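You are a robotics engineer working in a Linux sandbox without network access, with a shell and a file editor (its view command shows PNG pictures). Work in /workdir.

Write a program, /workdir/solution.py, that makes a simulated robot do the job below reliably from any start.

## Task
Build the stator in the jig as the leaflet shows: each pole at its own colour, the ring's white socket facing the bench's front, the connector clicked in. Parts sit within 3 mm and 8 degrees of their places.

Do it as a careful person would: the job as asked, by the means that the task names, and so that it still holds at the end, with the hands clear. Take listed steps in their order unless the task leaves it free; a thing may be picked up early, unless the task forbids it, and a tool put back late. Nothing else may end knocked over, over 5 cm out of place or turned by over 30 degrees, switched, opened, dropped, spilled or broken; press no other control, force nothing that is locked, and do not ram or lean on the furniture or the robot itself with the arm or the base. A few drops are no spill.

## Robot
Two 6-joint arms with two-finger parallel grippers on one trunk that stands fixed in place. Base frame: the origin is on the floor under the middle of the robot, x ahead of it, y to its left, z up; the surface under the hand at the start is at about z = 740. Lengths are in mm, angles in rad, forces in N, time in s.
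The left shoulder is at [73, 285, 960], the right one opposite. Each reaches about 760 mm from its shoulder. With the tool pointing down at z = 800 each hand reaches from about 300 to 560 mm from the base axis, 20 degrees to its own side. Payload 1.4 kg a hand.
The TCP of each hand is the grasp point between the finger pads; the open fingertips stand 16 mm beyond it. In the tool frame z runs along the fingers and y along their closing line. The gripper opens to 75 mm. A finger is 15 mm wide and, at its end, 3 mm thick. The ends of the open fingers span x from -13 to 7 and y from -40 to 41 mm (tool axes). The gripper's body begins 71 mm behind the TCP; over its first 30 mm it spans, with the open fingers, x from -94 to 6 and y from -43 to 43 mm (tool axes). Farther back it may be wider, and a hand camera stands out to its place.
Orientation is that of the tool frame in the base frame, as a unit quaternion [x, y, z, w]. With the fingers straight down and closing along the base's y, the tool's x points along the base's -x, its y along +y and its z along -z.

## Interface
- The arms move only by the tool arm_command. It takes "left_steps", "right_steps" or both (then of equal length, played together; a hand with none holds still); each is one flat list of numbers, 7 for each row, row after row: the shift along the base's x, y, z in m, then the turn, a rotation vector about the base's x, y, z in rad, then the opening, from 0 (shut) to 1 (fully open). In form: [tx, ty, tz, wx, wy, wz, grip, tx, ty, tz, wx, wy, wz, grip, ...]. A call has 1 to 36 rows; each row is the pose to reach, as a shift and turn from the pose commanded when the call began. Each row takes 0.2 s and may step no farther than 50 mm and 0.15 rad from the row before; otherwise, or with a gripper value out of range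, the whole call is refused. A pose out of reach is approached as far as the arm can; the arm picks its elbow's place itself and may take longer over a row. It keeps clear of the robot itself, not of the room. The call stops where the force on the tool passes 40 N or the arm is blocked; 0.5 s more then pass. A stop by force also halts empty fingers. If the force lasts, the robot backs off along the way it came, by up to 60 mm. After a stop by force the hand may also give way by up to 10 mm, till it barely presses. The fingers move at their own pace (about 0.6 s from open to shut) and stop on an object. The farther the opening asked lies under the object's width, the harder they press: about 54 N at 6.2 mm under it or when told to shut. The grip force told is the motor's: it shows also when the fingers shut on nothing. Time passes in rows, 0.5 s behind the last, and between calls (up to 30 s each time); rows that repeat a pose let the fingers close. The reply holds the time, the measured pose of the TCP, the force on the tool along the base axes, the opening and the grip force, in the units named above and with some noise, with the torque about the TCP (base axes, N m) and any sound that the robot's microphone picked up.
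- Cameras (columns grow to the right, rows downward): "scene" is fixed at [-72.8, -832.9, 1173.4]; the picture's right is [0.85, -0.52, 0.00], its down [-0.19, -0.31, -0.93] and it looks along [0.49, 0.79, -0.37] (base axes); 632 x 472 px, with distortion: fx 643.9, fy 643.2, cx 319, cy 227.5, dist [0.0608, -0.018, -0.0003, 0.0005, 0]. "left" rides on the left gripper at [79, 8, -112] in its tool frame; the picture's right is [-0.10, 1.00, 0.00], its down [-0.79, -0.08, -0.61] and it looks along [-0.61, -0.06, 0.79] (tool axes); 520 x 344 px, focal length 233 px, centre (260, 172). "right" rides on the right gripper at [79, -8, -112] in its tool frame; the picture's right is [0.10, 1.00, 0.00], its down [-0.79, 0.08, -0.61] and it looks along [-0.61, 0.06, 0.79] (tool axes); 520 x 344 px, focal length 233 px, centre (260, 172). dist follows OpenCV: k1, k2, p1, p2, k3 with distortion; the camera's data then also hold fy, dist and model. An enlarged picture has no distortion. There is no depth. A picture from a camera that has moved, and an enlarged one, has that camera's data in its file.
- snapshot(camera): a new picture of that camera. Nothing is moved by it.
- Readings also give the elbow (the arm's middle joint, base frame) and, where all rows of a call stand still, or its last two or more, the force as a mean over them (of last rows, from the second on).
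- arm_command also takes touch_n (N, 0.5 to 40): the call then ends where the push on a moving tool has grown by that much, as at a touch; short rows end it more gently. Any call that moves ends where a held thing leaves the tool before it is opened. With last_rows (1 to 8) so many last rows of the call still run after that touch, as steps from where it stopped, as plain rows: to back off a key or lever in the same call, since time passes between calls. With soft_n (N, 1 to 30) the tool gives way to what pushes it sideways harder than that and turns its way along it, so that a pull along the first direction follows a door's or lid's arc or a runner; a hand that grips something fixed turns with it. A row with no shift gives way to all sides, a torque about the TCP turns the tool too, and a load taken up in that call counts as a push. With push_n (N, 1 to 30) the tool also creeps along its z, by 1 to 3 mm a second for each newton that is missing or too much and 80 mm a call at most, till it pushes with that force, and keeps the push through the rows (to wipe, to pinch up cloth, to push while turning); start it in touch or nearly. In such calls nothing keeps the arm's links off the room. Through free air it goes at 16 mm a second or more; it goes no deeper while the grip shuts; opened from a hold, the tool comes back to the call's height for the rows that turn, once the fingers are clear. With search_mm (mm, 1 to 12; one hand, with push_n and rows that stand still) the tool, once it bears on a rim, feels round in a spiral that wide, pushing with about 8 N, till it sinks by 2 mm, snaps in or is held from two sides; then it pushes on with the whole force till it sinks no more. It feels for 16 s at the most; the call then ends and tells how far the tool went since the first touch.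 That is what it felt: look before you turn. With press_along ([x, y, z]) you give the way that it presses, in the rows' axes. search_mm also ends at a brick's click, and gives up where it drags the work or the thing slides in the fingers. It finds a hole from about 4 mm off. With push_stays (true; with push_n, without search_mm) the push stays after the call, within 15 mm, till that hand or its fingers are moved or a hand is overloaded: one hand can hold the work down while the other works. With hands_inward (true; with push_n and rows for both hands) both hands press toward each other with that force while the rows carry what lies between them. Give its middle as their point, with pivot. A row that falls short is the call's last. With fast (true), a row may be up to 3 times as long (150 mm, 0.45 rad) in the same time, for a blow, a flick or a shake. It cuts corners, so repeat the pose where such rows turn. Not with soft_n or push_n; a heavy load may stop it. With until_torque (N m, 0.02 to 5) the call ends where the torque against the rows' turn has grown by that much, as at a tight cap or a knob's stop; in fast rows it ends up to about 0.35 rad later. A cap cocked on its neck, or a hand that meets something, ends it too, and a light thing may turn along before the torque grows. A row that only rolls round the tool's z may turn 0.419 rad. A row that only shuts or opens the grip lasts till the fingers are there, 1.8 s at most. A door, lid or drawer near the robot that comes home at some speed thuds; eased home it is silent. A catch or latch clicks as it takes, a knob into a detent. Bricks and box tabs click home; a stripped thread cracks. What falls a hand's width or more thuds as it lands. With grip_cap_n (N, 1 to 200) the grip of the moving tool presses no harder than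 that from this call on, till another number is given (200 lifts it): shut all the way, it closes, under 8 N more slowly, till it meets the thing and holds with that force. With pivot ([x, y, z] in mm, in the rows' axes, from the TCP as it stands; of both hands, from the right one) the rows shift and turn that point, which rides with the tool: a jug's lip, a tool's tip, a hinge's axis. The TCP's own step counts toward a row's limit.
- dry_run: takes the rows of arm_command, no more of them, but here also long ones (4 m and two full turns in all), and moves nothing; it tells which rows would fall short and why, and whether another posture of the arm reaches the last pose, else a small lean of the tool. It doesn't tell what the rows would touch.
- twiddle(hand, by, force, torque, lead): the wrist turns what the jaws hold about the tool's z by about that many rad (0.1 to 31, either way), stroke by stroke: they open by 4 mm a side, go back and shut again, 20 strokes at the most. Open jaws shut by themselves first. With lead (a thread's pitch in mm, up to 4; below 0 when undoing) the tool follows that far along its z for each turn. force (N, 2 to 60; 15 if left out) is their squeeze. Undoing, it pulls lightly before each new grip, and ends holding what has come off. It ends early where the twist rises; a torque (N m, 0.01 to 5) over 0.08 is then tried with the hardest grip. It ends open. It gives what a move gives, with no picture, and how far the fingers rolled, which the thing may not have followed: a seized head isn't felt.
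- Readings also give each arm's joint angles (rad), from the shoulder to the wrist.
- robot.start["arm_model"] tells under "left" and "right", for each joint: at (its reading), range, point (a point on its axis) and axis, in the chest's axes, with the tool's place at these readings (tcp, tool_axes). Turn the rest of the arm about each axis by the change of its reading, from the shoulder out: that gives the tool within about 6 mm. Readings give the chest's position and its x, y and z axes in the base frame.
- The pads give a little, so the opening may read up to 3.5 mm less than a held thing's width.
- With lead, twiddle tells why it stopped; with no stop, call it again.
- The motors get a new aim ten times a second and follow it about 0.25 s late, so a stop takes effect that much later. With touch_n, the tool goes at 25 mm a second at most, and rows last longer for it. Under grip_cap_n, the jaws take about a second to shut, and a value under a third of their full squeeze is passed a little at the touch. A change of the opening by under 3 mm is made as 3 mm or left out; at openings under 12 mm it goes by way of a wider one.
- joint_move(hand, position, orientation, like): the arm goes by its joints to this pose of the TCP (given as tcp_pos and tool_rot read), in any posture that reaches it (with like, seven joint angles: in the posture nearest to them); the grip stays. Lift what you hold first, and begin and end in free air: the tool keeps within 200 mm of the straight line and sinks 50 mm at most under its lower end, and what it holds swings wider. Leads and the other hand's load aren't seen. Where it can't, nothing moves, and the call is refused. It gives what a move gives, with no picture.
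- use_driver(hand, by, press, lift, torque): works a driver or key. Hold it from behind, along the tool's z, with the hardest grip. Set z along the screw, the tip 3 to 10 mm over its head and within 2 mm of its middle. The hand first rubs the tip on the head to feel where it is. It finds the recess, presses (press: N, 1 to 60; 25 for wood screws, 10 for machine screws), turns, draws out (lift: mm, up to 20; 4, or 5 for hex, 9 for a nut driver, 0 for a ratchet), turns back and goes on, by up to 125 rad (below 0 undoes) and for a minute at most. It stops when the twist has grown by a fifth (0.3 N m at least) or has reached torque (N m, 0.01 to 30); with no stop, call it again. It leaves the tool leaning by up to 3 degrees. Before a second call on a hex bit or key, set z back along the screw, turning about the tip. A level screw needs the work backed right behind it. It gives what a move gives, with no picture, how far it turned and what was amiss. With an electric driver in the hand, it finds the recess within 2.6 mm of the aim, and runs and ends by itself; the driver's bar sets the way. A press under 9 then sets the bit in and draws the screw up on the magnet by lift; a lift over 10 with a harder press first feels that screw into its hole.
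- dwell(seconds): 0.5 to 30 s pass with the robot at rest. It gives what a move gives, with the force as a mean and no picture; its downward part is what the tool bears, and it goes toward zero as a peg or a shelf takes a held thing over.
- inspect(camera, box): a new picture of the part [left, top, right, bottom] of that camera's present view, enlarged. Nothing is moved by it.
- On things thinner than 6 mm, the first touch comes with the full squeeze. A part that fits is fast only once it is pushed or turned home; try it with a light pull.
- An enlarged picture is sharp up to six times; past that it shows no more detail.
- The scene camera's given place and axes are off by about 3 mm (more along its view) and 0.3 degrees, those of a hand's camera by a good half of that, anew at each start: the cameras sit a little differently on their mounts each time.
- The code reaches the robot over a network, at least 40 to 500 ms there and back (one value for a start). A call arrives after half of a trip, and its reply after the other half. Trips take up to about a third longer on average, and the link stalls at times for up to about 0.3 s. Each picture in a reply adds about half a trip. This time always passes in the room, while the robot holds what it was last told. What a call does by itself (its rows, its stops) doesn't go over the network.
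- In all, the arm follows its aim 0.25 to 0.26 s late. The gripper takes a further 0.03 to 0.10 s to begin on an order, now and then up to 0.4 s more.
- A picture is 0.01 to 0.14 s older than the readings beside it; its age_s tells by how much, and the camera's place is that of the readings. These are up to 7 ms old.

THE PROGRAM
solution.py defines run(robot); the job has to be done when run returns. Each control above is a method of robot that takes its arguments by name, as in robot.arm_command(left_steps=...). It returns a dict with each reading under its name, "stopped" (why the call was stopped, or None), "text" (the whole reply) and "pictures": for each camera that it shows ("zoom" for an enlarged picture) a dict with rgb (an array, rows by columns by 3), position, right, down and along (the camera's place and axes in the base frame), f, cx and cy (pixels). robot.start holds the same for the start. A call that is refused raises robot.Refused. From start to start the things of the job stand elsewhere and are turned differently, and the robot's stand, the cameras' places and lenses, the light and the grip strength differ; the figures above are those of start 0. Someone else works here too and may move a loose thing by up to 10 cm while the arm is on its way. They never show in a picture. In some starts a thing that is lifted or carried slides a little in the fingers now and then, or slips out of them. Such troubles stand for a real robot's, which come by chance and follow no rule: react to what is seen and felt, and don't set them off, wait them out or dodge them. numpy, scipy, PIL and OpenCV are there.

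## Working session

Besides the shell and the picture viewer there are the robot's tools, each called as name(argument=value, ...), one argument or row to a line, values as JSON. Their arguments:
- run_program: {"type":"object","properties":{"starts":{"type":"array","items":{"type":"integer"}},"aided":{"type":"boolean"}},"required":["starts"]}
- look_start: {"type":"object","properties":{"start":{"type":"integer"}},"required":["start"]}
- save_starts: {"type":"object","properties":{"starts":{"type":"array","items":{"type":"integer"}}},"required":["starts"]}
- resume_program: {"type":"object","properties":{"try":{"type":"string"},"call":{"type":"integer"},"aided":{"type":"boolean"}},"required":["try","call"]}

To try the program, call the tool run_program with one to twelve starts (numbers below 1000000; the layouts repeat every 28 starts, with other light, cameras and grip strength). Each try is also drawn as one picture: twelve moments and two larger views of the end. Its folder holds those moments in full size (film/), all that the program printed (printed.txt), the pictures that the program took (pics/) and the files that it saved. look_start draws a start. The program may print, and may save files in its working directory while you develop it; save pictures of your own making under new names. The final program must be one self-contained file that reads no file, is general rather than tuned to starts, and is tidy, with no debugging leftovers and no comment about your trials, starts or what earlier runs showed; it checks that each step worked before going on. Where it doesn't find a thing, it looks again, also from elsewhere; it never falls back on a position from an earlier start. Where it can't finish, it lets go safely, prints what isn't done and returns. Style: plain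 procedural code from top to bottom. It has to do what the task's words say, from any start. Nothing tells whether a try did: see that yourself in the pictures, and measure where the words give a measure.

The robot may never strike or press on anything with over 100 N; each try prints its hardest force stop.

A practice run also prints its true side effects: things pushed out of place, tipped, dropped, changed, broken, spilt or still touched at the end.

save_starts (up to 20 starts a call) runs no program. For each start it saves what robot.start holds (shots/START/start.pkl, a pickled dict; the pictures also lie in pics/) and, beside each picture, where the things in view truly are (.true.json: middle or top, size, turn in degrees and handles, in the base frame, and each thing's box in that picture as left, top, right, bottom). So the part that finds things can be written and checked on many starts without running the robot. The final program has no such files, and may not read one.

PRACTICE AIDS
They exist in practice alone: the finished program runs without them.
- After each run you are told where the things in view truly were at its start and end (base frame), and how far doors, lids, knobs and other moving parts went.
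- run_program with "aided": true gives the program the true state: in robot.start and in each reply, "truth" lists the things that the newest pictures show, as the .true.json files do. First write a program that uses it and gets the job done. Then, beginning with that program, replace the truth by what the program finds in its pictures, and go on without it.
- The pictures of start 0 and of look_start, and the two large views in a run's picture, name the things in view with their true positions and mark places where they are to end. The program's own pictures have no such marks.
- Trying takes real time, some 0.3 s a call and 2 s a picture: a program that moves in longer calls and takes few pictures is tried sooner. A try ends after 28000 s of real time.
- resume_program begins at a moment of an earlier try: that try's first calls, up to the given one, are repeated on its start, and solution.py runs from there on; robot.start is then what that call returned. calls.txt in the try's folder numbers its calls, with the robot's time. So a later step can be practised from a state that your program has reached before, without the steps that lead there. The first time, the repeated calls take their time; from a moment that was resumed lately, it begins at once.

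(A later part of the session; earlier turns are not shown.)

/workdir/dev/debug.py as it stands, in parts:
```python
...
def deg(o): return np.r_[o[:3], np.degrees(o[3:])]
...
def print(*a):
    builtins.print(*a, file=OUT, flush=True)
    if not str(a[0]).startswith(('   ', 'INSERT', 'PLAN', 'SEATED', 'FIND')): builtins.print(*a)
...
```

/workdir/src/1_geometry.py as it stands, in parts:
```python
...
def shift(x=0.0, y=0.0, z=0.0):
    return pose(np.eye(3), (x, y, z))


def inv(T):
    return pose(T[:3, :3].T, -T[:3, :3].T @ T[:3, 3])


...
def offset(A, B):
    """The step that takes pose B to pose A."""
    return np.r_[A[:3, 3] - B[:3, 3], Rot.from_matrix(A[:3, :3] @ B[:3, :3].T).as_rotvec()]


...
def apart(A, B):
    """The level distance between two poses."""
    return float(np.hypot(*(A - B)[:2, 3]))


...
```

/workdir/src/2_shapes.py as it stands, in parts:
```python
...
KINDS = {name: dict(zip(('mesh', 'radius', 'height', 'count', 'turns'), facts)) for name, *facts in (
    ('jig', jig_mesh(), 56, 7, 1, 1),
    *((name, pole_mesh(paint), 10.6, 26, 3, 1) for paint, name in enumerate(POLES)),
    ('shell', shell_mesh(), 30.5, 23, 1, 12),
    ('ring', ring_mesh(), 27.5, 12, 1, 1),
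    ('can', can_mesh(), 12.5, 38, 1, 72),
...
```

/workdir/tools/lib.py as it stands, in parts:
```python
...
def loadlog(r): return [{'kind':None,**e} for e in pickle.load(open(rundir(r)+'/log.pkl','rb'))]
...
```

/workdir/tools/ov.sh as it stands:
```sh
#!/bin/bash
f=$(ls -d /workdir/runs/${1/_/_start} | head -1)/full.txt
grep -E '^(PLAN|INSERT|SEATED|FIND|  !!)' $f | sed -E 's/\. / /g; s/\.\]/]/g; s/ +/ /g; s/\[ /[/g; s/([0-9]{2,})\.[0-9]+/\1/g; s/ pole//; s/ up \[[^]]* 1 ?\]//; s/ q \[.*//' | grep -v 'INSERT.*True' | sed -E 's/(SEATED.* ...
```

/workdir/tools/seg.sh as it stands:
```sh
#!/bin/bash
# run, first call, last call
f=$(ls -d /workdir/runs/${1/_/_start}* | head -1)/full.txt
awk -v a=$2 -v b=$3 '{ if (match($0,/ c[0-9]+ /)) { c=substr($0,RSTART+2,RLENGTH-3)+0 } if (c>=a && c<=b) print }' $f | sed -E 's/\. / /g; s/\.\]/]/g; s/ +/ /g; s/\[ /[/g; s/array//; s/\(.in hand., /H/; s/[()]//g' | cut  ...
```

```bash
cd /workdir && cat > tools/stalls.py <<'E'
import re,glob,sys
for f in sorted(glob.glob(f'/workdir/runs/{sys.argv[1]}_*/full.txt')):
    kind=None; seq=[]; mode=None
    for l in open(f):
        if l.startswith('PLAN'): kind=l.split()[2]; seq=[]; z=re.findall(r' z \[.*?\] \[(.*?)\]',l); lean=z[0].split()[2] if z else ''
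        elif l.startswith('   dip'): mode='D'
        elif l.startswith('   move'): mode='m' if mode in('D','m') else None
        elif l.startswith('   tap'): mode=None
        elif l.startswith('     at') and mode:
            v=[float(x) for x in re.search(r'\[(.*)\]',l).group(1).split()]; seq.append((mode,v))
        elif l.startswith('SEATED') and seq and kind in sys.argv[2:]:
            ok='True' in l
            if not ok or len(seq)>1 and max(v[2] for m,v in seq[1:])>3.3 or (kind!='red' and seq[-1][1][2]>3.9):
                print(f.split('/')[3].replace('start',''),kind,lean,' '.join(f"{m}({v[0]:.1f},{v[1]:.1f}){v[2]:.1f}" for m,v in seq[:7]),'' if ok else 'FAIL')
            seq=[]
E
python3 tools/stalls.py '02[2345]' red; python3 tools/stalls.py '02[345]' yellow;  python3 tools/stalls.py '02[345]' blue
```

```text
023_1 red -0.98 m(4.2,-0.2)35.4 D(0.3,-0.1)3.9 m(-0.1,-0.2)-0.6 
023_1 red -1. m(7.4,-0.7)36.1 m(6.3,-0.6)10.8 D(0.5,-0.1)1.9 
023_12 red -0.97 D(0.4,-1.3)6.8 m(0.4,-1.0)5.3 m(0.4,-1.0)5.4 D(0.0,-0.3)4.8 m(0.4,0.9)1.2 
023_7 red -0.91 m(3.8,-3.6)37.9 D(0.2,0.4)5.8 m(0.2,-0.1)-0.6 
024_13 red -0.91 m(19.3,-9.4)36.0 m(8.1,1.4)33.4 m(8.1,1.1)13.1 m(0.9,-0.8)8.7 D(0.5,0.3)4.5 m(0.8,0.1)-0.1 
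024_29 red -1. m(6.2,-0.2)36.2 m(7.1,-0.3)12.5 D(0.6,-0.2)3.5 m(0.9,1.6)-1.3 
024_7 red -0.91 m(3.0,-3.2)36.8 D(0.2,0.1)4.3 m(0.8,-0.2)-0.5 
025_11 red -0.97 m(7.7,0.4)35.0 m(6.2,-0.8)13.4 D(0.5,0.2)1.3 
025_11 red -0.98 m(10.2,0.6)34.9 m(6.2,0.1)13.5 D(0.6,-0.2)3.2 m(0.7,0.2)-1.0 
025_29 red -0.98 m(5.2,0.2)35.5 m(5.0,0.6)12.5 D(-0.0,0.4)4.9 m(-0.6,-0.4)-0.6 
025_5 red -1. D(0.2,0.9)4.8 m(0.2,0.8)4.8 m(0.3,0.9)5.0 FAIL
025_8 red -0.94 m(8.4,-3.6)33.7 D(-0.6,0.4)6.6 m(-0.5,-0.2)-0.4 
023_1 yellow -0.94 D(0.4,0.1)4.2 
023_1 yellow -0.82 m(7.6,-1.9)36.4 m(3.9,-1.3)12.4 D(0.3,-0.2)4.5 m(-0.8,0.8)-0.5 
023_10 yellow -0.94 m(5.6,3.2)35.9 D(0.1,-0.0)3.6 
023_10 yellow -0.94 D(0.4,-0.7)5.4 m(1.6,2.0)5.3 D(-0.2,0.0)2.7 
023_12 yellow -0.94 D(-1.0,2.6)5.8 m(0.3,0.3)3.5 FAIL
023_2 yellow -0.91 m(8.3,-3.4)36.7 D(0.3,-0.6)5.7 m(0.5,0.4)0.3 
023_4 yellow -0.97 m(6.6,-0.8)37.8 m(6.3,-0.4)13.2 D(0.4,-0.3)2.9 
024_12 yellow -0.94 D(0.4,0.1)4.4 
024_12 yellow -0.94 D(-0.7,-1.2)5.9 m(-0.7,-1.1)5.2 m(-1.3,-1.2)5.8 D(0.6,0.5)3.7 
024_13 yellow -0.94 D(0.2,-0.1)4.2 
024_2 yellow -0.91 m(9.0,-2.0)36.0 m(5.5,-0.9)14.5 D(0.4,-0.5)4.2 
024_2 yellow -0.87 m(6.3,2.1)35.5 m(6.6,1.0)12.4 D(0.3,0.5)5.5 m(0.8,-0.5)-0.1 
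024_2 yellow -0.94 D(-0.6,-1.5)6.0 m(1.3,1.5)5.2 m(1.7,1.9)5.5 D(-0.1,-0.6)5.8 m(-0.1,-0.2)0.2 
024_29 yellow -0.94 m(6.8,1.1)37.0 m(5.9,1.0)11.4 D(0.5,0.1)2.3 
024_4 yellow -0.97 m(3.8,0.2)37.7 m(7.7,0.8)37.5 m(5.5,0.2)13.8 D(0.6,-0.7)2.1 
024_4 yellow -0.94 D(0.0,0.1)4.4 
024_7 yellow -0.94 D(0.9,0.1)4.1 
024_7 yellow -0.94 m(11.6,-6.8)34.7 D(1.0,-1.1)5.1 m(-0.4,0.1)-0.1 
025_11 yellow -0.97 D(-0.6,0.8)5.3 m(-0.3,-0.9)3.9 FAIL
025_11 yellow -0.94 m(8.5,0.9)35.3 m(7.3,0.0)12.5 D(0.5,0.1)3.0 
025_11 yellow -0.97 m(6.9,-0.3)35.5 m(5.2,-0.8)13.8 D(0.2,-0.1)4.3 
025_11 yellow -0.97 D(-0.1,-0.2)4.1 
025_29 yellow -0.82 D(0.5,-0.1)4.0 FAIL
025_5 yellow -0.97 D(0.9,0.2)4.1 FAIL
025_6 yellow -0.77 D(-0.2,0.7)4.2 
025_8 yellow -0.94 D(0.4,0.2)4.3 
025_8 yellow -0.91 m(8.0,0.6)38.6 m(5.9,-1.5)13.4 D(0.5,-0.3)4.5 m(-0.0,0.0)-0.4 
025_9 yellow -0.97 m(8.8,-3.6)35.4 D(-0.5,-0.7)5.6 m(1.0,0.6)5.8 D(-0.4,-1.5)6.2 m(0.6,0.1)5.8 D(0.8,0.7)6.2 m(0.9,0.8)6.2 
025_9 yellow -0.97 D(0.0,-0.8)7.3 m(2.4,3.4)6.8 D(0.3,0.4)7.5 m(2.6,4.0)7.0 D(0.1,0.4)6.3 m(0.1,0.4)6.3 D(0.9,0.4)7.1 
025_9 yellow -1. D(0.8,0.2)4.2 
023_1 blue -0.94 D(0.8,0.9)4.2 
023_1 blue -0.97 D(4.0,-1.6)10.5 m(4.1,-1.4)10.5 D(0.6,-1.1)8.3 m(0.4,-0.8)8.7 D(1.6,-1.6)4.3 FAIL
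023_1 blue -0.97 D(10.4,10.3)6.5 m(10.3,10.2)6.4 m(8.6,8.7)12.6 m(7.6,10.1)10.4 m(7.6,10.1)10.4 m(7.6,10.0)10.1 m(7.7,10.1)10.0 
023_10 blue -0.94 D(0.5,1.0)4.3 
023_10 blue -0.94 D(0.3,-1.7)6.0 m(0.5,-2.2)4.2 
023_10 blue -0.94 D(0.0,-0.1)5.7 m(0.8,-0.6)4.7 m(1.2,-2.0)4.2 
023_2 blue -0.94 m(6.1,1.7)36.4 m(5.8,1.2)12.3 D(0.6,1.3)3.2 
024_12 blue -0.87 m(6.5,5.4)36.9 D(0.3,-0.3)5.8 m(0.7,0.1)1.5 
024_13 blue -0.87 m(6.2,-2.3)36.3 D(0.4,-0.0)4.1 
024_2 blue -0.94 m(8.1,-0.9)37.2 m(6.9,3.1)10.5 D(0.3,0.2)6.5 m(0.4,1.3)1.7 
024_2 blue -0.82 m(6.9,1.6)35.7 m(5.5,0.9)12.7 D(-0.0,0.7)5.5 m(-0.7,-1.0)-0.1 
024_29 blue -0.94 m(5.3,2.2)35.3 D(0.8,0.7)3.4 
024_3 blue -0.97 m(7.5,0.3)35.6 m(4.6,0.0)11.1 D(-0.8,-0.1)2.8 
024_3 blue -0.94 m(9.5,4.2)36.7 D(0.6,1.6)2.7 FAIL
024_4 blue -0.97 D(0.1,0.0)4.1 
024_4 blue -0.91 m(5.8,0.0)38.8 m(6.9,0.1)12.2 m(0.9,-0.7)8.3 D(0.8,-0.3)4.3 
024_4 blue -0.94 D(0.8,0.1)4.1 
024_7 blue -0.91 D(-0.1,1.3)6.4 m(0.2,0.8)5.3 m(0.9,-0.9)3.8 
024_7 blue -0.94 D(-0.2,-2.3)6.8 D(-0.0,-4.3)7.0 D(1.1,-0.8)4.8 
024_7 blue -0.94 D(0.4,0.7)4.2 
025_11 blue -0.94 m(9.4,-1.9)37.5 D(1.0,-0.4)4.3 
025_11 blue -0.91 D(0.0,-0.1)4.4 
```

```bash
cd /workdir && tools/ov.sh 025_11 | grep -A7 -B1 'False' | cut -c1-150 | head -20; c=$(tools/ov.sh 025_11 | grep -m1 'False' | grep -o 'c[0-9]*' | head -1 | cut -c2-); tools/seg.sh 025_11 $((c-9)) $((c+4)) 140
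```

```text
PLAN c205 yellow [355 -2.62 753] right seat [434 -23 754 ] effort 0.97 z [0.04 0.26 -0.97] [0.25 0.04 -0.97]
SEATED c238 yellow False released at [-0.27 -0.93 3.89 2.84 0.45 -0.12] now [0 0 0 0 0 0]
SEATED c242 yellow False released at [0 0 0 0 0 0] now [0 0 0 0 0 0]
SEATED c246 red True -0.78
SEATED c247 red True -0.93
SEATED c248 red True -0.61
FIND c248 again yellow [434 -23 767 ]
FIND c264 found [434 -22 771] [-0.06 0.17 0.98]
PLAN c264 yellow [434 -22 771] up [-0.06 0.17 0.98] left seat [434 -23 754 ] effort 3.21 z [0.18 -0.02 -0.98] [0.34 0.06 -0.94]
SEATED c294 yellow True 3.05
 dip c229 4.5 [0 5 2 0 0 0]
 #133 yellow pole q=0.84 [-0.08 0.06 0.1 0.13 0.07 -0.05] H[6.4 , -0.41, 37.55]
 #134 jig q=0.81 [-0.3 -0.14 -0.52 -0.04 0.06 -0 ] 
 at #134 [-0.63 0.84 5.35 0.33 1.28 -0.07] 
 move c232 t=320.1 right rows 4 to [431.23 -23.94 797.05] err [2 -11 -9 17 5 -0] [0.55 0.43 6.78] gap 13.3
 #135 yellow pole q=0.89 [-0.09 0.06 -0.95 -0.78 2.98 -0.08] H[6.72, -0.36, 38.45]
 #136 jig q=0.81 [-0.33 0.81 0.3 0.02 -0.03 0.1 ] 
 at #136 [-0.27 -0.93 3.89 2.84 0.45 -0.12] 
INSERT c234 True
 move c236 t=323.9 right rows 5 to [431.27 -25.01 815.16] err [0 2 6 -6 0 -1] [-0.66 -0.52 -2.4 ] gap 21.4
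 #137 jig q=0.85 [0.46 0.3 0.06 0.02 -0.03 0.08] 
 #138 yellow pole q=0.49 [5.56 2.53 0.73 -0.31 -0.05 -0.05] 
SEATED c238 yellow pole False released at [-0.27 -0.93 3.89 2.84 0.45 -0.12] now [0 0 0 0 0 0]
 move c239 t=327.2 right rows 8 to [442.49 -40.04 869.66] err [-0 -2 7 -8 0 1] [0.46 0.18 -0.89] gap 75.1
 #140 identify jig [438 -46 760] True [0.84]
 #141 yellow pole q=0.45 [3.47 2.89 0.03 0.01 0.09 0.34] 
SEATED c242 yellow pole False released at [0 0 0 0 0 0] now [0 0 0 0 0 0]
```

```bash
cd /workdir && cat > tmp/t10.py <<'E'
exec(open('/workdir/tools/lib.py').read())
for d in sorted(glob.glob('/workdir/runs/02[345]_*')):
    r=d.split('/')[-1]; L=loadlog(r); prev=None; n=0
    for m in L:
        if m['kind']=='measure' and m['what']!='jig':
            if m.get('held') and m['q']>0.62:
                H=inv(m['tool'])@m['T']@shift(z=KINDS[m['what']]['height']-3)
                if prev is not None:
                    o=deg(offset(H,prev[0]))
                    if (np.abs(o[:3]).max()>1.2 or np.abs(o[3:]).max()>3) and apart(prev[1],m['T'])>5: print(r,m['n'],m['what'],o,'moved',round(apart(prev[1],m['T'])))
                prev=H,m['T']
            elif not m.get('held') and m['what']!='ring': prev=None
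E
python3 tmp/t10.py; grep -c 'left the tool' runs/02[345]*/full.txt | grep -v ':0'
```

```text
023_start1 201 blue pole [  1.46  -0.14  -3.1    0.27 -20.97  -1.2 ] moved 8
023_start1 287 blue pole [  1.83  -0.1   -3.43  -0.4  -12.81  -1.28] moved 5
023_start1 300 blue pole [-0.88  0.06  2.2  -3.31 24.77 -0.01] moved 11
023_start1 305 blue pole [ -1.63   0.43   1.53  -0.41 -11.66  -1.19] moved 9
023_start1 702 blue pole [ -1.41  -0.24   0.96   0.14 -38.48  -1.86] moved 16
023_start1 705 blue pole [ 1.33  0.25 -0.83 -0.78 36.73  1.23] moved 24
023_start1 1047 blue pole [ -1.41  -0.21   1.08   1.61 -35.58   0.12] moved 14
023_start1 1050 blue pole [ 0.12  0.28  0.87 -0.65 14.89  1.13] moved 20
023_start1 1444 blue pole [  0.38  -0.25  -0.95  -0.02 -14.28  -0.26] moved 6
023_start1 1478 blue pole [-0.03  0.12  1.38  0.8  19.39 -1.63] moved 8
023_start10 693 connector [-0.88  0.13  1.35  0.   -0.   -0.  ] moved 157
024_start3 288 shell [ 0.79 -0.01  2.34 -0.3  -1.88 -0.03] moved 88
024_start3 309 ring [ 0.03  0.01 -0.05  0.07 -3.42  0.53] moved 242
025_start8 208 yellow pole [ 0.6   0.14 -1.29 -1.62  1.31  1.54] moved 85
025_start9 163 yellow pole [-0.94  0.02  1.55  0.2  -0.9  -0.11] moved 186
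025_start9 274 yellow pole [-1.    0.03  1.6   0.27 -0.97 -0.07] moved 183
runs/023_start10/full.txt:1
runs/023_start4/full.txt:1
runs/024_start4/full.txt:1
runs/025_start8/full.txt:2
```

```bash
cd /workdir && wc -l src/*.py && cat src/9_handling.py
```

```text
  108 src/1_geometry.py
  156 src/2_shapes.py
  258 src/3_pictures.py
  158 src/4_motion.py
  147 src/5_looking.py
  149 src/6_finding.py
  210 src/7_planning.py
  119 src/8_survey.py
  195 src/9_handling.py
  186 src/a_job.py
 1686 total
# ---------------------------------------------------------------- picking and fitting

GRIP_FORCE, HARDEST_PUSH = 25, 33
# The way into its seat for each kind, as (outward, above) in the seat's frame: stations to pass, and the mouth,
# where it meets the rim; how closely to line up there (mm and rad); and the height to let go at.
WAYS = {**{name: {'stations': [(8, 37), (6, 13)], 'mouth': (0.3, 6), 'slack': [0.6, 0.35, 1.5, 0.02, 0.03, 0.025],
                  'let go': height} for name, height in zip(POLES, (3, 4.5, 4.5))},
        'shell': {'stations': [(0, 32)], 'mouth': (0, 19), 'slack': [0.5, 0.5, 1.8, 0.02, 0.02, 0.1], 'let go': 2.5},
        'ring': {'stations': [(0, 17)], 'mouth': (0, 4), 'slack': [0.5, 0.5, 1.8, 0.02, 0.02, 0.025], 'let go': 1.8},
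        'can': {'stations': [(0, 44)], 'mouth': (0, 26), 'slack': [0.5, 0.5, 1.8, 0.018, 0.018, 0.1], 'let go': 3},
        'connector': {'stations': [(0, 27), (0, 13)], 'mouth': (0, 4), 'slack': [0.5, 0.45, 1.8, 0.03, 0.03, 0.025],
                      'let go': 1.2}}
HOVER = 3.2


def close_in(arm, now, goal, scale):
    """One move toward the goal, of a frame that rides with the tool. Tells whether it was there already."""
    if np.abs(scale @ offset(goal, now)).max() < 1:
        return True
    if near(now, goal, [8, 8, 8, 0.04, 0.04, 0.08]):
        tap(arm, now, goal, scale)
    else:
        glide(arm, goal @ inv(now) @ tool_pose(arm))
    return False


def reach_round(cell, arm, thing, grasp):
    """Lowers the open fingers round the thing. Tells whether they got there."""
    rider, easing = inv(grasp['tool']) @ grasp['spot'], np.array([0.12, 0.1, 0.16, 0.003, 0.003, 0.003])
    for height, slack in ((grasp['depth'] + 5, [3, 2, 3, 0.04, 0.04, 0.06]), (0, [1.3, 1.2, 0.7, 0.035, 0.035, 0.04])):
        for attempt in range(16):
            goal = shift(z=height) @ thing['T'] @ grasp['spot']
            if close_in(arm, tool_pose(arm) @ rider, goal, gauge(goal, slack + attempt * easing)):
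                break
            if not sight_thing(cell, arm, thing, 6) and not sight_thing(cell, arm, thing, 14):
                return False
        else:
            return False
    return True


def rise(arm, height):
    glide(arm, shift(z=height) @ tool_pose(arm))


def holds(arm, grasp):
    return grasp['width'] - 4.5 < arm['gap'] < grasp['width'] + 3


def let_go(arm, grasp, room=7):
    arm['load'] = None
    set_opening(arm, grasp['width'] + room)
    rise(arm, grasp['depth'] + 16)


def centred(arm, thing, grasp):
    """The thing's pose in the hand once the fingers have pushed it to their middle, and square to them."""
    spot = inv(grasp['tool']) @ grasp['spot']
    kept = [1, 0, 1, 1, 1, 1] if thing['kind'] == 'ring' else [1, 0, 1, 0, 1, 0]
    return nudged(spot, offset(inv(tool_pose(arm)) @ thing['T'] @ grasp['spot'], spot) * kept) @ inv(grasp['spot'])


def take_hold(cell, arm, thing, grasp):
    """Shuts the fingers on the thing. Tells whether they hold it."""
    take_turn(cell, arm)
    arm['opening'], expected = grasp['gap'], thing['T']
    travel(cell, arm, shift(z=grasp['depth'] + 24) @ as_it_rests(thing) @ grasp['tool'])
    if on_jig(cell, thing):
        sight_jig(cell, arm)
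    there = sight_thing(cell, arm, thing, 24) and near(thing['T'], expected, [40] * 3 + [0.3] * 3)
    if not there or not reach_round(cell, arm, thing, grasp):
        rise(arm, 20)
        return False
    set_opening(arm, 0, grip_cap_n=GRIP_FORCE)
    thing['in hand'] = centred(arm, thing, grasp)
    arm['load'], arm['grasp'] = thing, grasp
    if not holds(arm, grasp):
        let_go(arm, grasp)
    return bool(arm['load'])


def pick(cell, arm, thing, grasp):
    """Takes the thing up. Tells whether the hand holds it."""
    if take_hold(cell, arm, thing, grasp):
        rise(arm, 12)
        if not holds(arm, grasp) or not sight_load(cell, arm):
            let_go(arm, grasp)
    return bool(arm['load'])


def host_of(cell, thing):
    return of_kind(cell, 'ring' if thing['kind'] == 'connector' else 'jig')[0]


def watch(cell, arm, grasp):
    """Looks where the held thing is against what it goes into. Tells whether it saw both."""
    seen, host = holds(arm, grasp) and sight_load(cell, arm) and sight_jig(cell, arm), host_of(cell, arm['load'])
    if seen and host is not cell['jig']:
        sight_thing(cell, arm, host, 3, enough=0.35)
    return seen


def steer(cell, arm, grasp, place, slack, hover=0.0):
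    """Brings the held thing to where the shoulder alone would lower it onto the goal, that far above it.
    Tells whether it got there."""
    for attempt in range(20):
        now, goal = arm['load']['T'], host_of(cell, arm['load'])['T'] @ place
        slant = levers(arm, now)[:, 1]
        slant /= slant[2]
        shear = np.eye(6)
        shear[:, 2] = 2 * shear[:, 2] - slant
        if close_in(arm, now, nudged(goal, hover * slant), gauge(goal, slack) @ shear / (1 + attempt / 14)):
            return True
        if not watch(cell, arm, grasp):
            break
    return False


def dip(arm, depth):
    """Lowers the held thing by the shoulder alone, whose arc is known better than any move of several joints."""
    shoulder = np.eye(6)[1]
    q = arm['q'] - shoulder * depth / levers(arm, arm['load']['T'])[2, 1]
    lead = friction(arm, DRAG, q, shoulder)
    play(arm, [arm['q'], q + 0.6 * lead, q + lead, q + lead, q])


def insert(cell, arm, seat, grasp):
    """Takes the held thing into its seat, deep enough to let go. Tells whether it is in."""
    thing = arm['load']
    way, host, plug = WAYS[thing['kind']], host_of(cell, thing), thing['kind'] == 'connector'
    place = inv(host['T']) @ seat
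    stations = [place @ shift(out, 0, above) for out, above in way['stations']]
    if not travel(cell, arm, host['T'] @ stations[0] @ inv(thing['in hand'])) or not watch(cell, arm, grasp):
        return False
    roughly = np.maximum(way['slack'], [2.5, 1.8, 4, 0.02, 0.02, 0.04])
    if not all(steer(cell, arm, grasp, station, roughly) for station in stations):
        return False
    out, rim = way['mouth']
    for attempt in range(9 if plug else 5):
        aside = rz(2.4 * attempt)[0] * 0.3 * np.sqrt(attempt) * ((3, 0.5, 0) if plug else 1)
        if not steer(cell, arm, grasp, place @ shift(*aside + (out, 0, rim)), way['slack'], HOVER):
            return False
        dip(arm, (thing['T'] - host['T'] @ place)[2, 3] - rim + 3)
        stalls, height = 0, rim
        while stalls < 2:
            if not watch(cell, arm, grasp):
                return False
            seat = host['T'] @ place
            before, height = height, (thing['T'] - seat)[2, 3]
            stalls += before - height < 0.7
            astray = not near(thing['T'], seat, [3, 2.4 if height < rim - 1 else 1.8, 99, 0.1, 0.1, 0.2])
            if astray:
                break
            if height < way['let go'] or (stalls == 2 and thing['kind'] in POLES and height < way['mouth'][1] - 0.9):
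                return True
            if stalls < 2:
                glide(arm, seat @ shift(out, 0, max(height - 7, -3)) @ inv(thing['in hand']), 4)
        rim = np.clip(height, way['mouth'][1] - 1 if astray else 0, way['mouth'][1])
    return False


def set_down(cell, arm, goal, grasp):
    """Stands the held thing on the bench and lets go."""
    tool = goal @ inv(arm['load']['in hand'])
    if travel(cell, arm, shift(z=16) @ tool) and holds(arm, grasp) and sight_load(cell, arm):
        tool = goal @ inv(arm['load']['in hand'])
        glide(arm, shift(z=9) @ tool)
        glide(arm, shift(z=-6) @ tool, 3)
    let_go(arm, grasp, 16)


def put_aside(cell, arm, grasp):
    """Gets rid of whatever the hand still holds, at a free place on the bench."""
    thing = arm['load']
    if not holds(arm, grasp):
        return let_go(arm, grasp)
    stops = [resting(thing['kind'], grasp['rest'], place, yaw)
             for place in free_places(cell, thing, 9) for yaw in np.radians(range(0, 360, 30))]
    obstacles = surroundings(cell, thing)
    set_down(cell, arm, min(stops, key=lambda stop: effort(cell, arm, stop, grasp, 'open', obstacles)), grasp)


def push(arm):
    """Pushes the held thing straight down, ever harder, till it is heard to snap in. Tells whether it was."""
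    set_opening(arm, 0, grip_cap_n=2 * GRIP_FORCE)
    q, lead = arm['q'], -levers(arm, arm['load']['T'])[2] / STIFFNESS
    for force in range(8, 44, 4):
        reply = play(arm, [q + lead * (force - 2)] + [q + lead * force] * 3)
        heard = any(sound in reply['text'] for sound in ('snap', 'click'))
        if heard or reply['stopped'] or reply[arm['hand'] + '_ft_force'][2] > HARDEST_PUSH:
            break
    play(arm, np.linspace(arm['aim'], arm['q'], 6))
    return heard
```

```bash
cd /workdir && cat src/a_job.py src/7_planning.py
```

```text
# ---------------------------------------------------------------- the job

def loose(cell, kind):
    return [thing for thing in of_kind(cell, kind) if not thing['fitted']]


def seats_for(cell, kind):
    """The poses that would do for a part of this kind; for the connector, before it is clicked in."""
    jig = cell['jig']['T']
    if kind in POLES:
        return [jig @ pocket(k) for k in range(POLES.index(kind), 9, 3)]
    if kind == 'ring':
        return [max([jig @ pose(rz(k * np.pi / 2), 26 * UP) for k in range(4)], key=lambda T: T[0, 0])]
    if kind == 'connector':
        return [of_kind(cell, 'ring')[0]['T'] @ SOCKET @ pose(rz(turn), 2.4 * UP) for turn in (0, np.pi)]
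    return [jig @ pose(rz(turn), {'shell': 7, 'can': 12}[kind] * UP) for turn in np.radians(range(0, 360, 30))]


def free_seats(cell, kind):
    return [seat for seat in seats_for(cell, kind)
            if not any(thing['fitted'] and apart(seat, thing['T']) < 8 for thing in of_kind(cell, kind))]


def seat_of(cell, thing):
    """The seat that is nearest to the thing."""
    return min(seats_for(cell, thing['kind']), key=lambda seat: np.linalg.norm(offset(seat, thing['T'])))


def sits_in(thing, seat):
    play_mm, tilt = (3, 0.2) if thing['kind'] == 'connector' else (2.2, 0.08)
    turn = 4 if thing['kind'] in ('shell', 'can') else 0.125
    return near(thing['T'], shift(z=-1) @ seat, [play_mm, play_mm, 3, tilt, tilt, turn])


def is_seated(cell, arm, thing):
    """Looks whether the thing sits in its seat."""
    seat = seat_of(cell, thing)
    if thing['kind'] != 'ring':
        thing['T'] = seat
    return sight_thing(cell, arm, thing, 5) and sits_in(thing, seat)


def make_move(cell, plan):
    """Carries out a plan. Tells whether the thing got to where it was meant to."""
    arm, thing, grasp, goal = plan['arm'], plan['thing'], plan['grasp'], plan['goal']
    if not pick(cell, arm, thing, grasp):
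        return False
    if not plan['seat']:
        set_down(cell, arm, goal, grasp)
        return sight_thing(cell, arm, thing, 10)
    if not insert(cell, arm, goal, grasp):
        put_aside(cell, arm, grasp)
        return False
    let_go(arm, grasp)
    thing['fitted'] = any(look(cell, arm) and is_seated(cell, arm, thing) for look in (sight_jig, view_jig))
    return thing['fitted']


def out_of_place(cell, kinds):
    """Those fitted parts of these kinds that neither camera sees in their seats."""
    things = [thing for kind in kinds for thing in of_kind(cell, kind) if thing['fitted']]
    for arm in nearest_arms(cell, cell['jig']):
        if things and view_jig(cell, arm):
            things = [thing for thing in things if not is_seated(cell, arm, thing)]
    return things


def track_down(cell, things):
    """Finds things again; those that turn out to sit in a seat count as fitted."""
    find_again(cell, things)
    for thing in [thing for kind in ORDER for thing in loose(cell, kind) if on_jig(cell, thing)]:
        thing['fitted'] = any(sits_in(thing, seat) for seat in free_seats(cell, thing['kind']))


def take_stock(cell, plan):
    """After a move that failed, finds out where its part is and what else has moved."""
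    arm, thing = plan['arm'], plan['thing']
    cell['failed'].append((arm['hand'], plan['grasp']['tool']))
    lost = [] if not on_jig(cell, thing) and sight_thing(cell, arm, thing, 10) else [thing]
    if thing['kind'] in POLES or (thing['kind'] == 'shell' and not lost):
        lost += out_of_place(cell, POLES)
    if lost:
        track_down(cell, lost)
    if len(cell['failed']) % 2 == 0:
        forget(cell, [thing for thing in cell['things'] if not on_jig(cell, thing)])
        survey(cell)


def fit_all(cell, kinds):
    """Fits the parts of these kinds in their order, but first any that lies about on the jig."""
    for _ in range(60):
        things = [thing for kind in kinds for thing in loose(cell, kind)]
        if not things:
            return
        things = [thing for thing in things if on_jig(cell, thing)][-1:] or loose(cell, things[0]['kind'])
        plan = plan_move(cell, things, free_seats(cell, things[0]['kind']))
        if len(cell['failed']) >= (9 if np.isfinite(plan['effort']) else 4):
            break
        if np.isinf(plan['effort']) or not make_move(cell, plan):
            take_stock(cell, plan)
        elif plan['seat']:
            cell['failed'] = []
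        cell['stopovers'] = 0 if plan['seat'] else cell['stopovers'] + 1
    raise RuntimeError(f"the {things[0]['kind']} could not be fitted")


def fit_poles(cell):
    """Fits the nine poles, and again any that the others have unsettled."""
    for _ in range(3):
        fit_all(cell, POLES)
        unsettled = out_of_place(cell, POLES)
        if not unsettled:
            return
        track_down(cell, unsettled)
    raise RuntimeError('the poles do not stay in their pockets')


def square_ring(cell, arm, grasp):
    """Turns the ring by the held connector till its socket faces the front."""
    ring, thing = of_kind(cell, 'ring')[0], arm['load']
    for _ in range(8):
        turn = offset(seat_of(cell, ring), ring['T'])[5]
        if abs(turn) < 0.05:
            break
        goal = ring['T'] @ pose(rz(np.clip(turn, -0.07, 0.07))) @ inv(ring['T']) @ thing['T']
        tap(arm, thing['T'], goal, gauge(goal, [0.5, 0.4, 1, 0.03, 0.03, 0.03]))
        if not watch(cell, arm, grasp):
            break


def press_home(cell, thing, clicked):
    """Takes the connector from above where it stands in the socket, pushes it home unless it is, and squares the
    ring by it. Tells whether it is clicked in."""
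    plan = easiest(cell, thing, [thing['T']])
    arm, grasp = plan['arm'], plan['grasp']
    if np.isfinite(plan['effort']) and take_hold(cell, arm, thing, grasp):
        clicked = clicked or push(arm)
        if watch(cell, arm, grasp):
            clicked = clicked or (thing['T'] - seat_of(cell, thing))[2, 3] < -1.2
            square_ring(cell, arm, grasp)
        let_go(arm, grasp)
    if not clicked:
        cell['failed'].append((arm['hand'], grasp['tool']))
    return clicked


def fit_connector(cell):
    """Fits the connector and clicks it in, then looks the finished stator over."""
    clicked = False
    for _ in range(5):
        fit_all(cell, ['connector'])
        thing = of_kind(cell, 'connector')[0]
        clicked = press_home(cell, thing, clicked)
        amiss = [other['kind'] for other in out_of_place(cell, ['ring', 'can', 'connector'])]
        if clicked and not amiss:
            return
        if not clicked and 'connector' in amiss:
            track_down(cell, [thing])
    raise RuntimeError(f"the {' and '.join(amiss)} stayed out of place" if clicked else 'the connector would not click in')


def build(cell):
    fit_poles(cell)
    fit_all(cell, ORDER[:-1])
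    fit_connector(cell)


def withdraw(cell):
    for arm in cell['arms']:
        with contextlib.suppress(arm['robot'].Refused):
            if arm['load']:
                put_aside(cell, arm, arm['grasp'])
            park(cell, arm)


def run(robot):
    cell = set_up(robot)
    try:
        find_jig(cell)
        survey(cell)
        build(cell)
        print('The stator is built.')
    except (RuntimeError, robot.Refused) as trouble:
        undone = [kind for kind in ORDER if loose(cell, kind) or kind in missing(cell)]
        print(f"Not finished: {trouble}. Not fitted: {', '.join(undone) or 'nothing'}.")
    withdraw(cell)
# ---------------------------------------------------------------- keeping clear and choosing grasps

STAND_X, STAND_Y, STAND_TOP = 172, 450, 865
LEAFLET_SLOPE, BERTH, MOST_LEAN = 1.9, 12, 1.07
PARKED = {'left': np.array([0.7, -0.2, 1.9, 1.3, 0, 0]), 'right': np.array([-0.7, -0.2, 1.9, 1.3, 0, 0])}
# In the tool's frame: points (x, z) on the outline of a finger; points on the gripper's body, on its camera, and on the
# camera's line of sight to the fingertips.
FINGER_RIM = np.array([(6, 16), (0, 16), (-6.5, 16), (6, 6), (6, -6), (6, -20), (6, -38), (6, -55), (-15, 7), (-24, -2),
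                       (-33, -11), (-43, -20), (-53, -28), (-63, -34), (-74, -40), (-86, -44)])
HAND_BODY = np.array([*itertools.product((-94, -70, -44, -20, 6), range(-50, 51, 20), (-71, -100)),
                      *itertools.product((62, 80, 98), (-24, 0, 24), (-100, -118, -136)),
                      *np.linspace((20, 0, -16), (60, 0, -80), 6)])
PAD = np.array([(x, 0, z) for z in np.arange(16, 8, -0.5) for x in np.arange(6, z - 23, -0.5)])


def map_ground(cell):
    """Heights to keep above. Whatever isn't bare bench or a known part may be the leaflet, which leans back."""
    strange = cv2.morphologyEx(np.uint8(cell['bare'] < 0.5), cv2.MORPH_OPEN, np.ones((3, 3)))
    for thing in cell['things']:
        strange[np.linalg.norm(GRID - middle(thing)[:2], axis=2) < KINDS[thing['kind']]['radius'] + 18] = 0
    depth = 2 * cv2.distanceTransform(cv2.dilate(strange, np.ones((5, 5))), cv2.DIST_L2, 3)
    cell['ground'] = BENCH_Z + np.minimum(LEAFLET_SLOPE * depth, 270) * (GRID[..., 0] > 400)
    on_jig = np.abs((GRID - cell['jig']['T'][:2, 3]) @ cell['jig']['T'][:2, :2]).max(2) < 53
    on_nest = np.linalg.norm(GRID - cell['jig']['T'][:2, 3], axis=2) < 38
    cell['ground'][on_jig] = cell['jig']['T'][2, 3] + 1 + 7 * on_nest[on_jig]
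    cell['ground'][(GRID[..., 0] < STAND_X) & (np.abs(GRID[..., 1]) < STAND_Y)] = STAND_TOP
    cell['wide ground'] = cv2.dilate(cell['ground'], np.ones((BERTH + 1,) * 2))


def posts(cell, without, tight=False):
    """Upright cylinders (x, y, radius, top) for all parts but one; unless tight, with room for doubt."""
    found, doubt = [(0, 0, 0, 0)], 0 if tight else 6
    for thing in cell['things']:
        kind, T = KINDS[thing['kind']], thing['T']
        if thing is without or thing is cell['jig']:
            continue
        if thing['fitted']:
            slim = tight and thing['kind'] in POLES
            found.append((*T[:2, 3], kind['radius'] - 4 * slim, T[2, 3] + kind['height'] - 1))
            if thing['kind'] == 'ring':
                found.append((*(T @ SOCKET)[:2, 3], 10, T[2, 3] + 17))
        elif T[2, 2] > 0.9:
            found.append((*T[:2, 3], kind['radius'] + doubt, BENCH_Z + kind['height'] + 1 + doubt))
        else:
            found.append((*middle(thing)[:2], kind['height'] / 2 + 3 + doubt, BENCH_Z + 2 * kind['radius'] - 2 + doubt))
    return np.array(found, float)


def headroom(ground, points, obstacles):
    """How far the points stay above the ground and the obstacles."""
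    at = np.clip((points[:, :2] - GRID[0, 0]) // 2, 0, np.array(GRID.shape[:2]) - 1).astype(int)
    over = np.linalg.norm(points[:, None, :2] - obstacles[:, :2], axis=2) < obstacles[:, 2]
    return (points[:, 2] - np.maximum(ground[at[:, 0], at[:, 1]], (over * obstacles[:, 3]).max(1))).min()


def hand_points(gap):
    x, z = FINGER_RIM.T
    outside = gap / 2 + np.interp(z, FINGER[:, 0], FINGER[:, 2])
    return np.vstack([np.c_[x, side * y, z] for side in (1, -1) for y in (outside, np.full(len(z), gap / 2))]
                     + [HAND_BODY])


def travel(cell, arm, T):
    """Takes the hand and its load to a pose: up as far as needed, across, and down."""
    here, points, obstacles = tool_pose(arm), hand_points(arm['opening']), posts(cell, arm['load']) + [0, 0, 10, 0]
    if arm['load']:
        points = np.vstack([points, apply(arm['load']['in hand'], KINDS[arm['load']['kind']]['mesh']['faces'][::5, 0])])
    for level in np.arange(0, 160, 10) + min(here[2, 3], T[2, 3]):
        a, b = (shift(z=max(level - X[2, 3], 0)) @ X for X in (here, T))
        across = joint_path(arm, joints_for(arm, a), joints_for(arm, b))
        swept = np.vstack([apply(tool_pose(arm, q), points) for q in across])
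        if headroom(cell['ground'], swept, obstacles) > 13 and swept[:, 2].min() > BENCH_Z + KINDS['can']['height']:
            break
    up, down = (straight_path(arm, A, B, 14) if abs(A[2, 3] - B[2, 3]) > 1 else [] for A, B in ((here, a), (b, T)))
    return follow(arm, np.clip(up + across + down, LIMITS[0] + 0.05, LIMITS[1] - 0.05))


def park(cell, arm):
    if np.abs(arm['q'] - PARKED[arm['hand']]).max() > 0.1:
        travel(cell, arm, tool_pose(arm, PARKED[arm['hand']]))


def take_turn(cell, arm):
    """Gets the other arm out of this one's way."""
    for other in cell['arms']:
        if other is not arm:
            park(cell, other)


def rest_of(thing):
    return max(RESTS[thing['kind']], key=lambda rest: thing['T'][2, :3] @ rest['up'])


def grasp_of(rest, grip, axis, lean):
    """The poses of the tool and of the gripped spot in the thing's frame, and the room that the hand takes."""
    _, point, depth, width = grip
    y = axis / np.linalg.norm(axis)
    x = np.cross(rest['up'], y) / np.linalg.norm(np.cross(rest['up'], y))
    spot = pose(np.array([x, y, np.cross(x, y)]).T, point)
    pad = PAD @ ry(lean).T
    tip = pad[:, 2].max()
    tool = spot @ pose(ry(lean), (-pad[pad[:, 2] > tip - min(depth, 7), 0].mean(), 0, depth - tip))
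    gap = min(width + 14, FULL_GAP)
    return {'tool': tool, 'spot': spot, 'width': width, 'depth': depth, 'gap': gap, 'rest': rest,
            'spare': grip is not rest['grips'][0], 'body': apply(tool, HAND_BODY),
            'open': apply(tool, hand_points(gap)), 'ajar': apply(tool, hand_points(width + 7))}


def grasps(rest):
    """All ways to take a thing that rests so."""
    if 'grasps' not in rest:
        rest['grasps'] = [grasp_of(rest, grip, side * np.array(axis), lean) for grip in rest['grips']
                          for axis, side, lean in itertools.product(grip[0], (1, -1), np.radians(range(-50, 36, 5)))]
    return rest['grasps']


def surroundings(cell, thing):
    """The posts that the hand must keep off, and those that it had better."""
    return posts(cell, thing, tight=True), posts(cell, thing)


def effort(cell, arm, T, grasp, fingers, obstacles):
    """How awkward this grasp is on a thing at pose T; infinite if it can't be done."""
    tool, (tight, roomy) = T @ grasp['tool'], obstacles
    q, lean = joints_for(arm, tool), np.arccos(np.clip(-tool[2, 2], -1, 1))
    if lean > MOST_LEAN or not within_reach(q, 0.1) or not within_reach(joints_for(arm, shift(z=35) @ tool), 0.06):
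        return np.inf
    hand = apply(T, grasp[fingers])
    if headroom(cell['ground'], hand, tight) < 0:
        return np.inf
    grazing = headroom(cell['ground'], hand, roomy) < 0
    cramped = headroom(cell['wide ground'], apply(T, grasp['body']), roomy + [0, 0, BERTH, 0]) < 0
    unfit = grasp['spare'] and on_jig(cell, {'T': T})
    return ((lean / 0.5) ** 2 + (0.8 / (q[2] - STRAIGHT_ELBOW)) ** 4 + (q[5] / 2.4) ** 4
            + 25 * grazing + 8 * cramped + 12 * unfit)


def mistrust(cell, rest):
    """An added effort for each arm and grasp, as far as they are like those that have just failed."""
    return np.array([[sum(1.5 * (abs(tool[:3, 1] @ grasp['tool'][:3, 1]) > 0.9)
                          + 1.5 * (hand == arm['hand']) * np.exp(-np.sum((offset(tool, grasp['tool'])[3:] / 0.3) ** 2))
                          for hand, tool in cell['failed']) for grasp in grasps(rest)] for arm in cell['arms']])


def efforts(cell, T, rest, fingers, obstacles):
    """The effort for each arm (rows) and each grasp (columns)."""
    return np.array([[effort(cell, arm, T, grasp, fingers, obstacles) for grasp in grasps(rest)]
                     for arm in cell['arms']])


def as_it_rests(thing):
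    """The thing's pose, set level on the bench unless it plainly lies on something else."""
    rest = rest_of(thing)
    R = thing['T'][:3, :3] @ resting(thing['kind'], rest, np.zeros(2), 0)[:3, :3].T
    T = resting(thing['kind'], rest, middle(thing), yaw_of(R))
    return T if thing['T'][2, 3] < T[2, 3] + 9 else thing['T']


def easiest(cell, thing, goals, extra=0.0):
    """The easiest way to take the thing to one of these poses in one go; extra is an added effort for each."""
    rest, obstacles = rest_of(thing), surroundings(cell, thing)
    total = efforts(cell, as_it_rests(thing), rest, 'open', obstacles) + np.reshape(extra, (-1, 1, 1)) + [
        efforts(cell, goal, rest, 'ajar', obstacles) for goal in goals]
    total += mistrust(cell, rest)
    goal, arm, grasp = np.unravel_index(np.argmin(total), total.shape)
    return {'effort': total.min(), 'thing': thing, 'arm': cell['arms'][arm], 'grasp': grasps(rest)[grasp],
            'goal': goals[goal]}


def free_places(cell, thing, count):
    """Places on the bench with room for the thing, near it and the jig but spread out."""
    room = 2 * cv2.distanceTransform(np.uint8(cv2.blur(cell['bare'], (3, 3)) > 0.4), cv2.DIST_L2, 3)
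    for x, y, radius, _ in [*posts(cell, thing), (*cell['jig']['T'][:2, 3], 60, 0)]:
        room = np.minimum(room, np.linalg.norm(GRID - (x, y), axis=2) - radius)
    room -= KINDS[thing['kind']]['radius']
    way = sum(np.linalg.norm(GRID - place[:2], axis=2) for place in (middle(thing), middle(cell['jig']), (330, 0)))
    score = np.where((room > 22) & (GRID[..., 0] > 260), 4 * np.minimum(room, 50) - way, -np.inf)
    places = []
    for _ in range(count):
        places.append(GRID[np.unravel_index(np.argmax(score), score.shape)])
        score[np.linalg.norm(GRID - places[-1], axis=2) < 55] -= 1000
    return places


def stopovers(cell, thing, rest, goals, extra):
    """Poses for the thing to rest on the bench in this way, and the effort of going on from each to a goal."""
    kind, obstacles = thing['kind'], surroundings(cell, thing)
    yaws = np.radians(range(0, 360, 120 if rest['grips'][0][0] is ROUND else 30))
    stops = [resting(kind, rest, place, yaw) for place in free_places(cell, thing, 9) for yaw in yaws]
    ending = np.min([efforts(cell, goal, rest, 'ajar', obstacles) + more for goal, more in zip(goals, extra)], 0)
    ending += mistrust(cell, rest) + 2 + 2 * cell['stopovers']
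    return stops, [(efforts(cell, stop, rest, 'open', obstacles) + ending).min() + apart(stop, thing['T']) / 200
                   for stop in stops]


def plan_move(cell, things, seats):
    """The next move for one of these like things: into a seat if there is an easy way, else to a stopover on the
    bench, where it is handed to the other arm, turned or stood up."""
    kind = things[0]['kind']
    plans = [dict(easiest(cell, thing, seats), seat=True) for thing in things
             if kind == 'connector' or rest_of(thing)['up'] is UP]
    for thing in things:
        goals, extra = seats, np.zeros(len(seats))
        for rest, enough in ((RESTS[kind][kind == 'connector'], 3), (rest_of(thing), 12)):
            if not rest['raised'] and min([plan['effort'] for plan in plans], default=np.inf) > enough:
                goals, extra = stopovers(cell, thing, rest, goals, extra)
                plans.append(dict(easiest(cell, thing, goals, extra), seat=False))
    return min(plans, key=lambda plan: plan['effort'])
```

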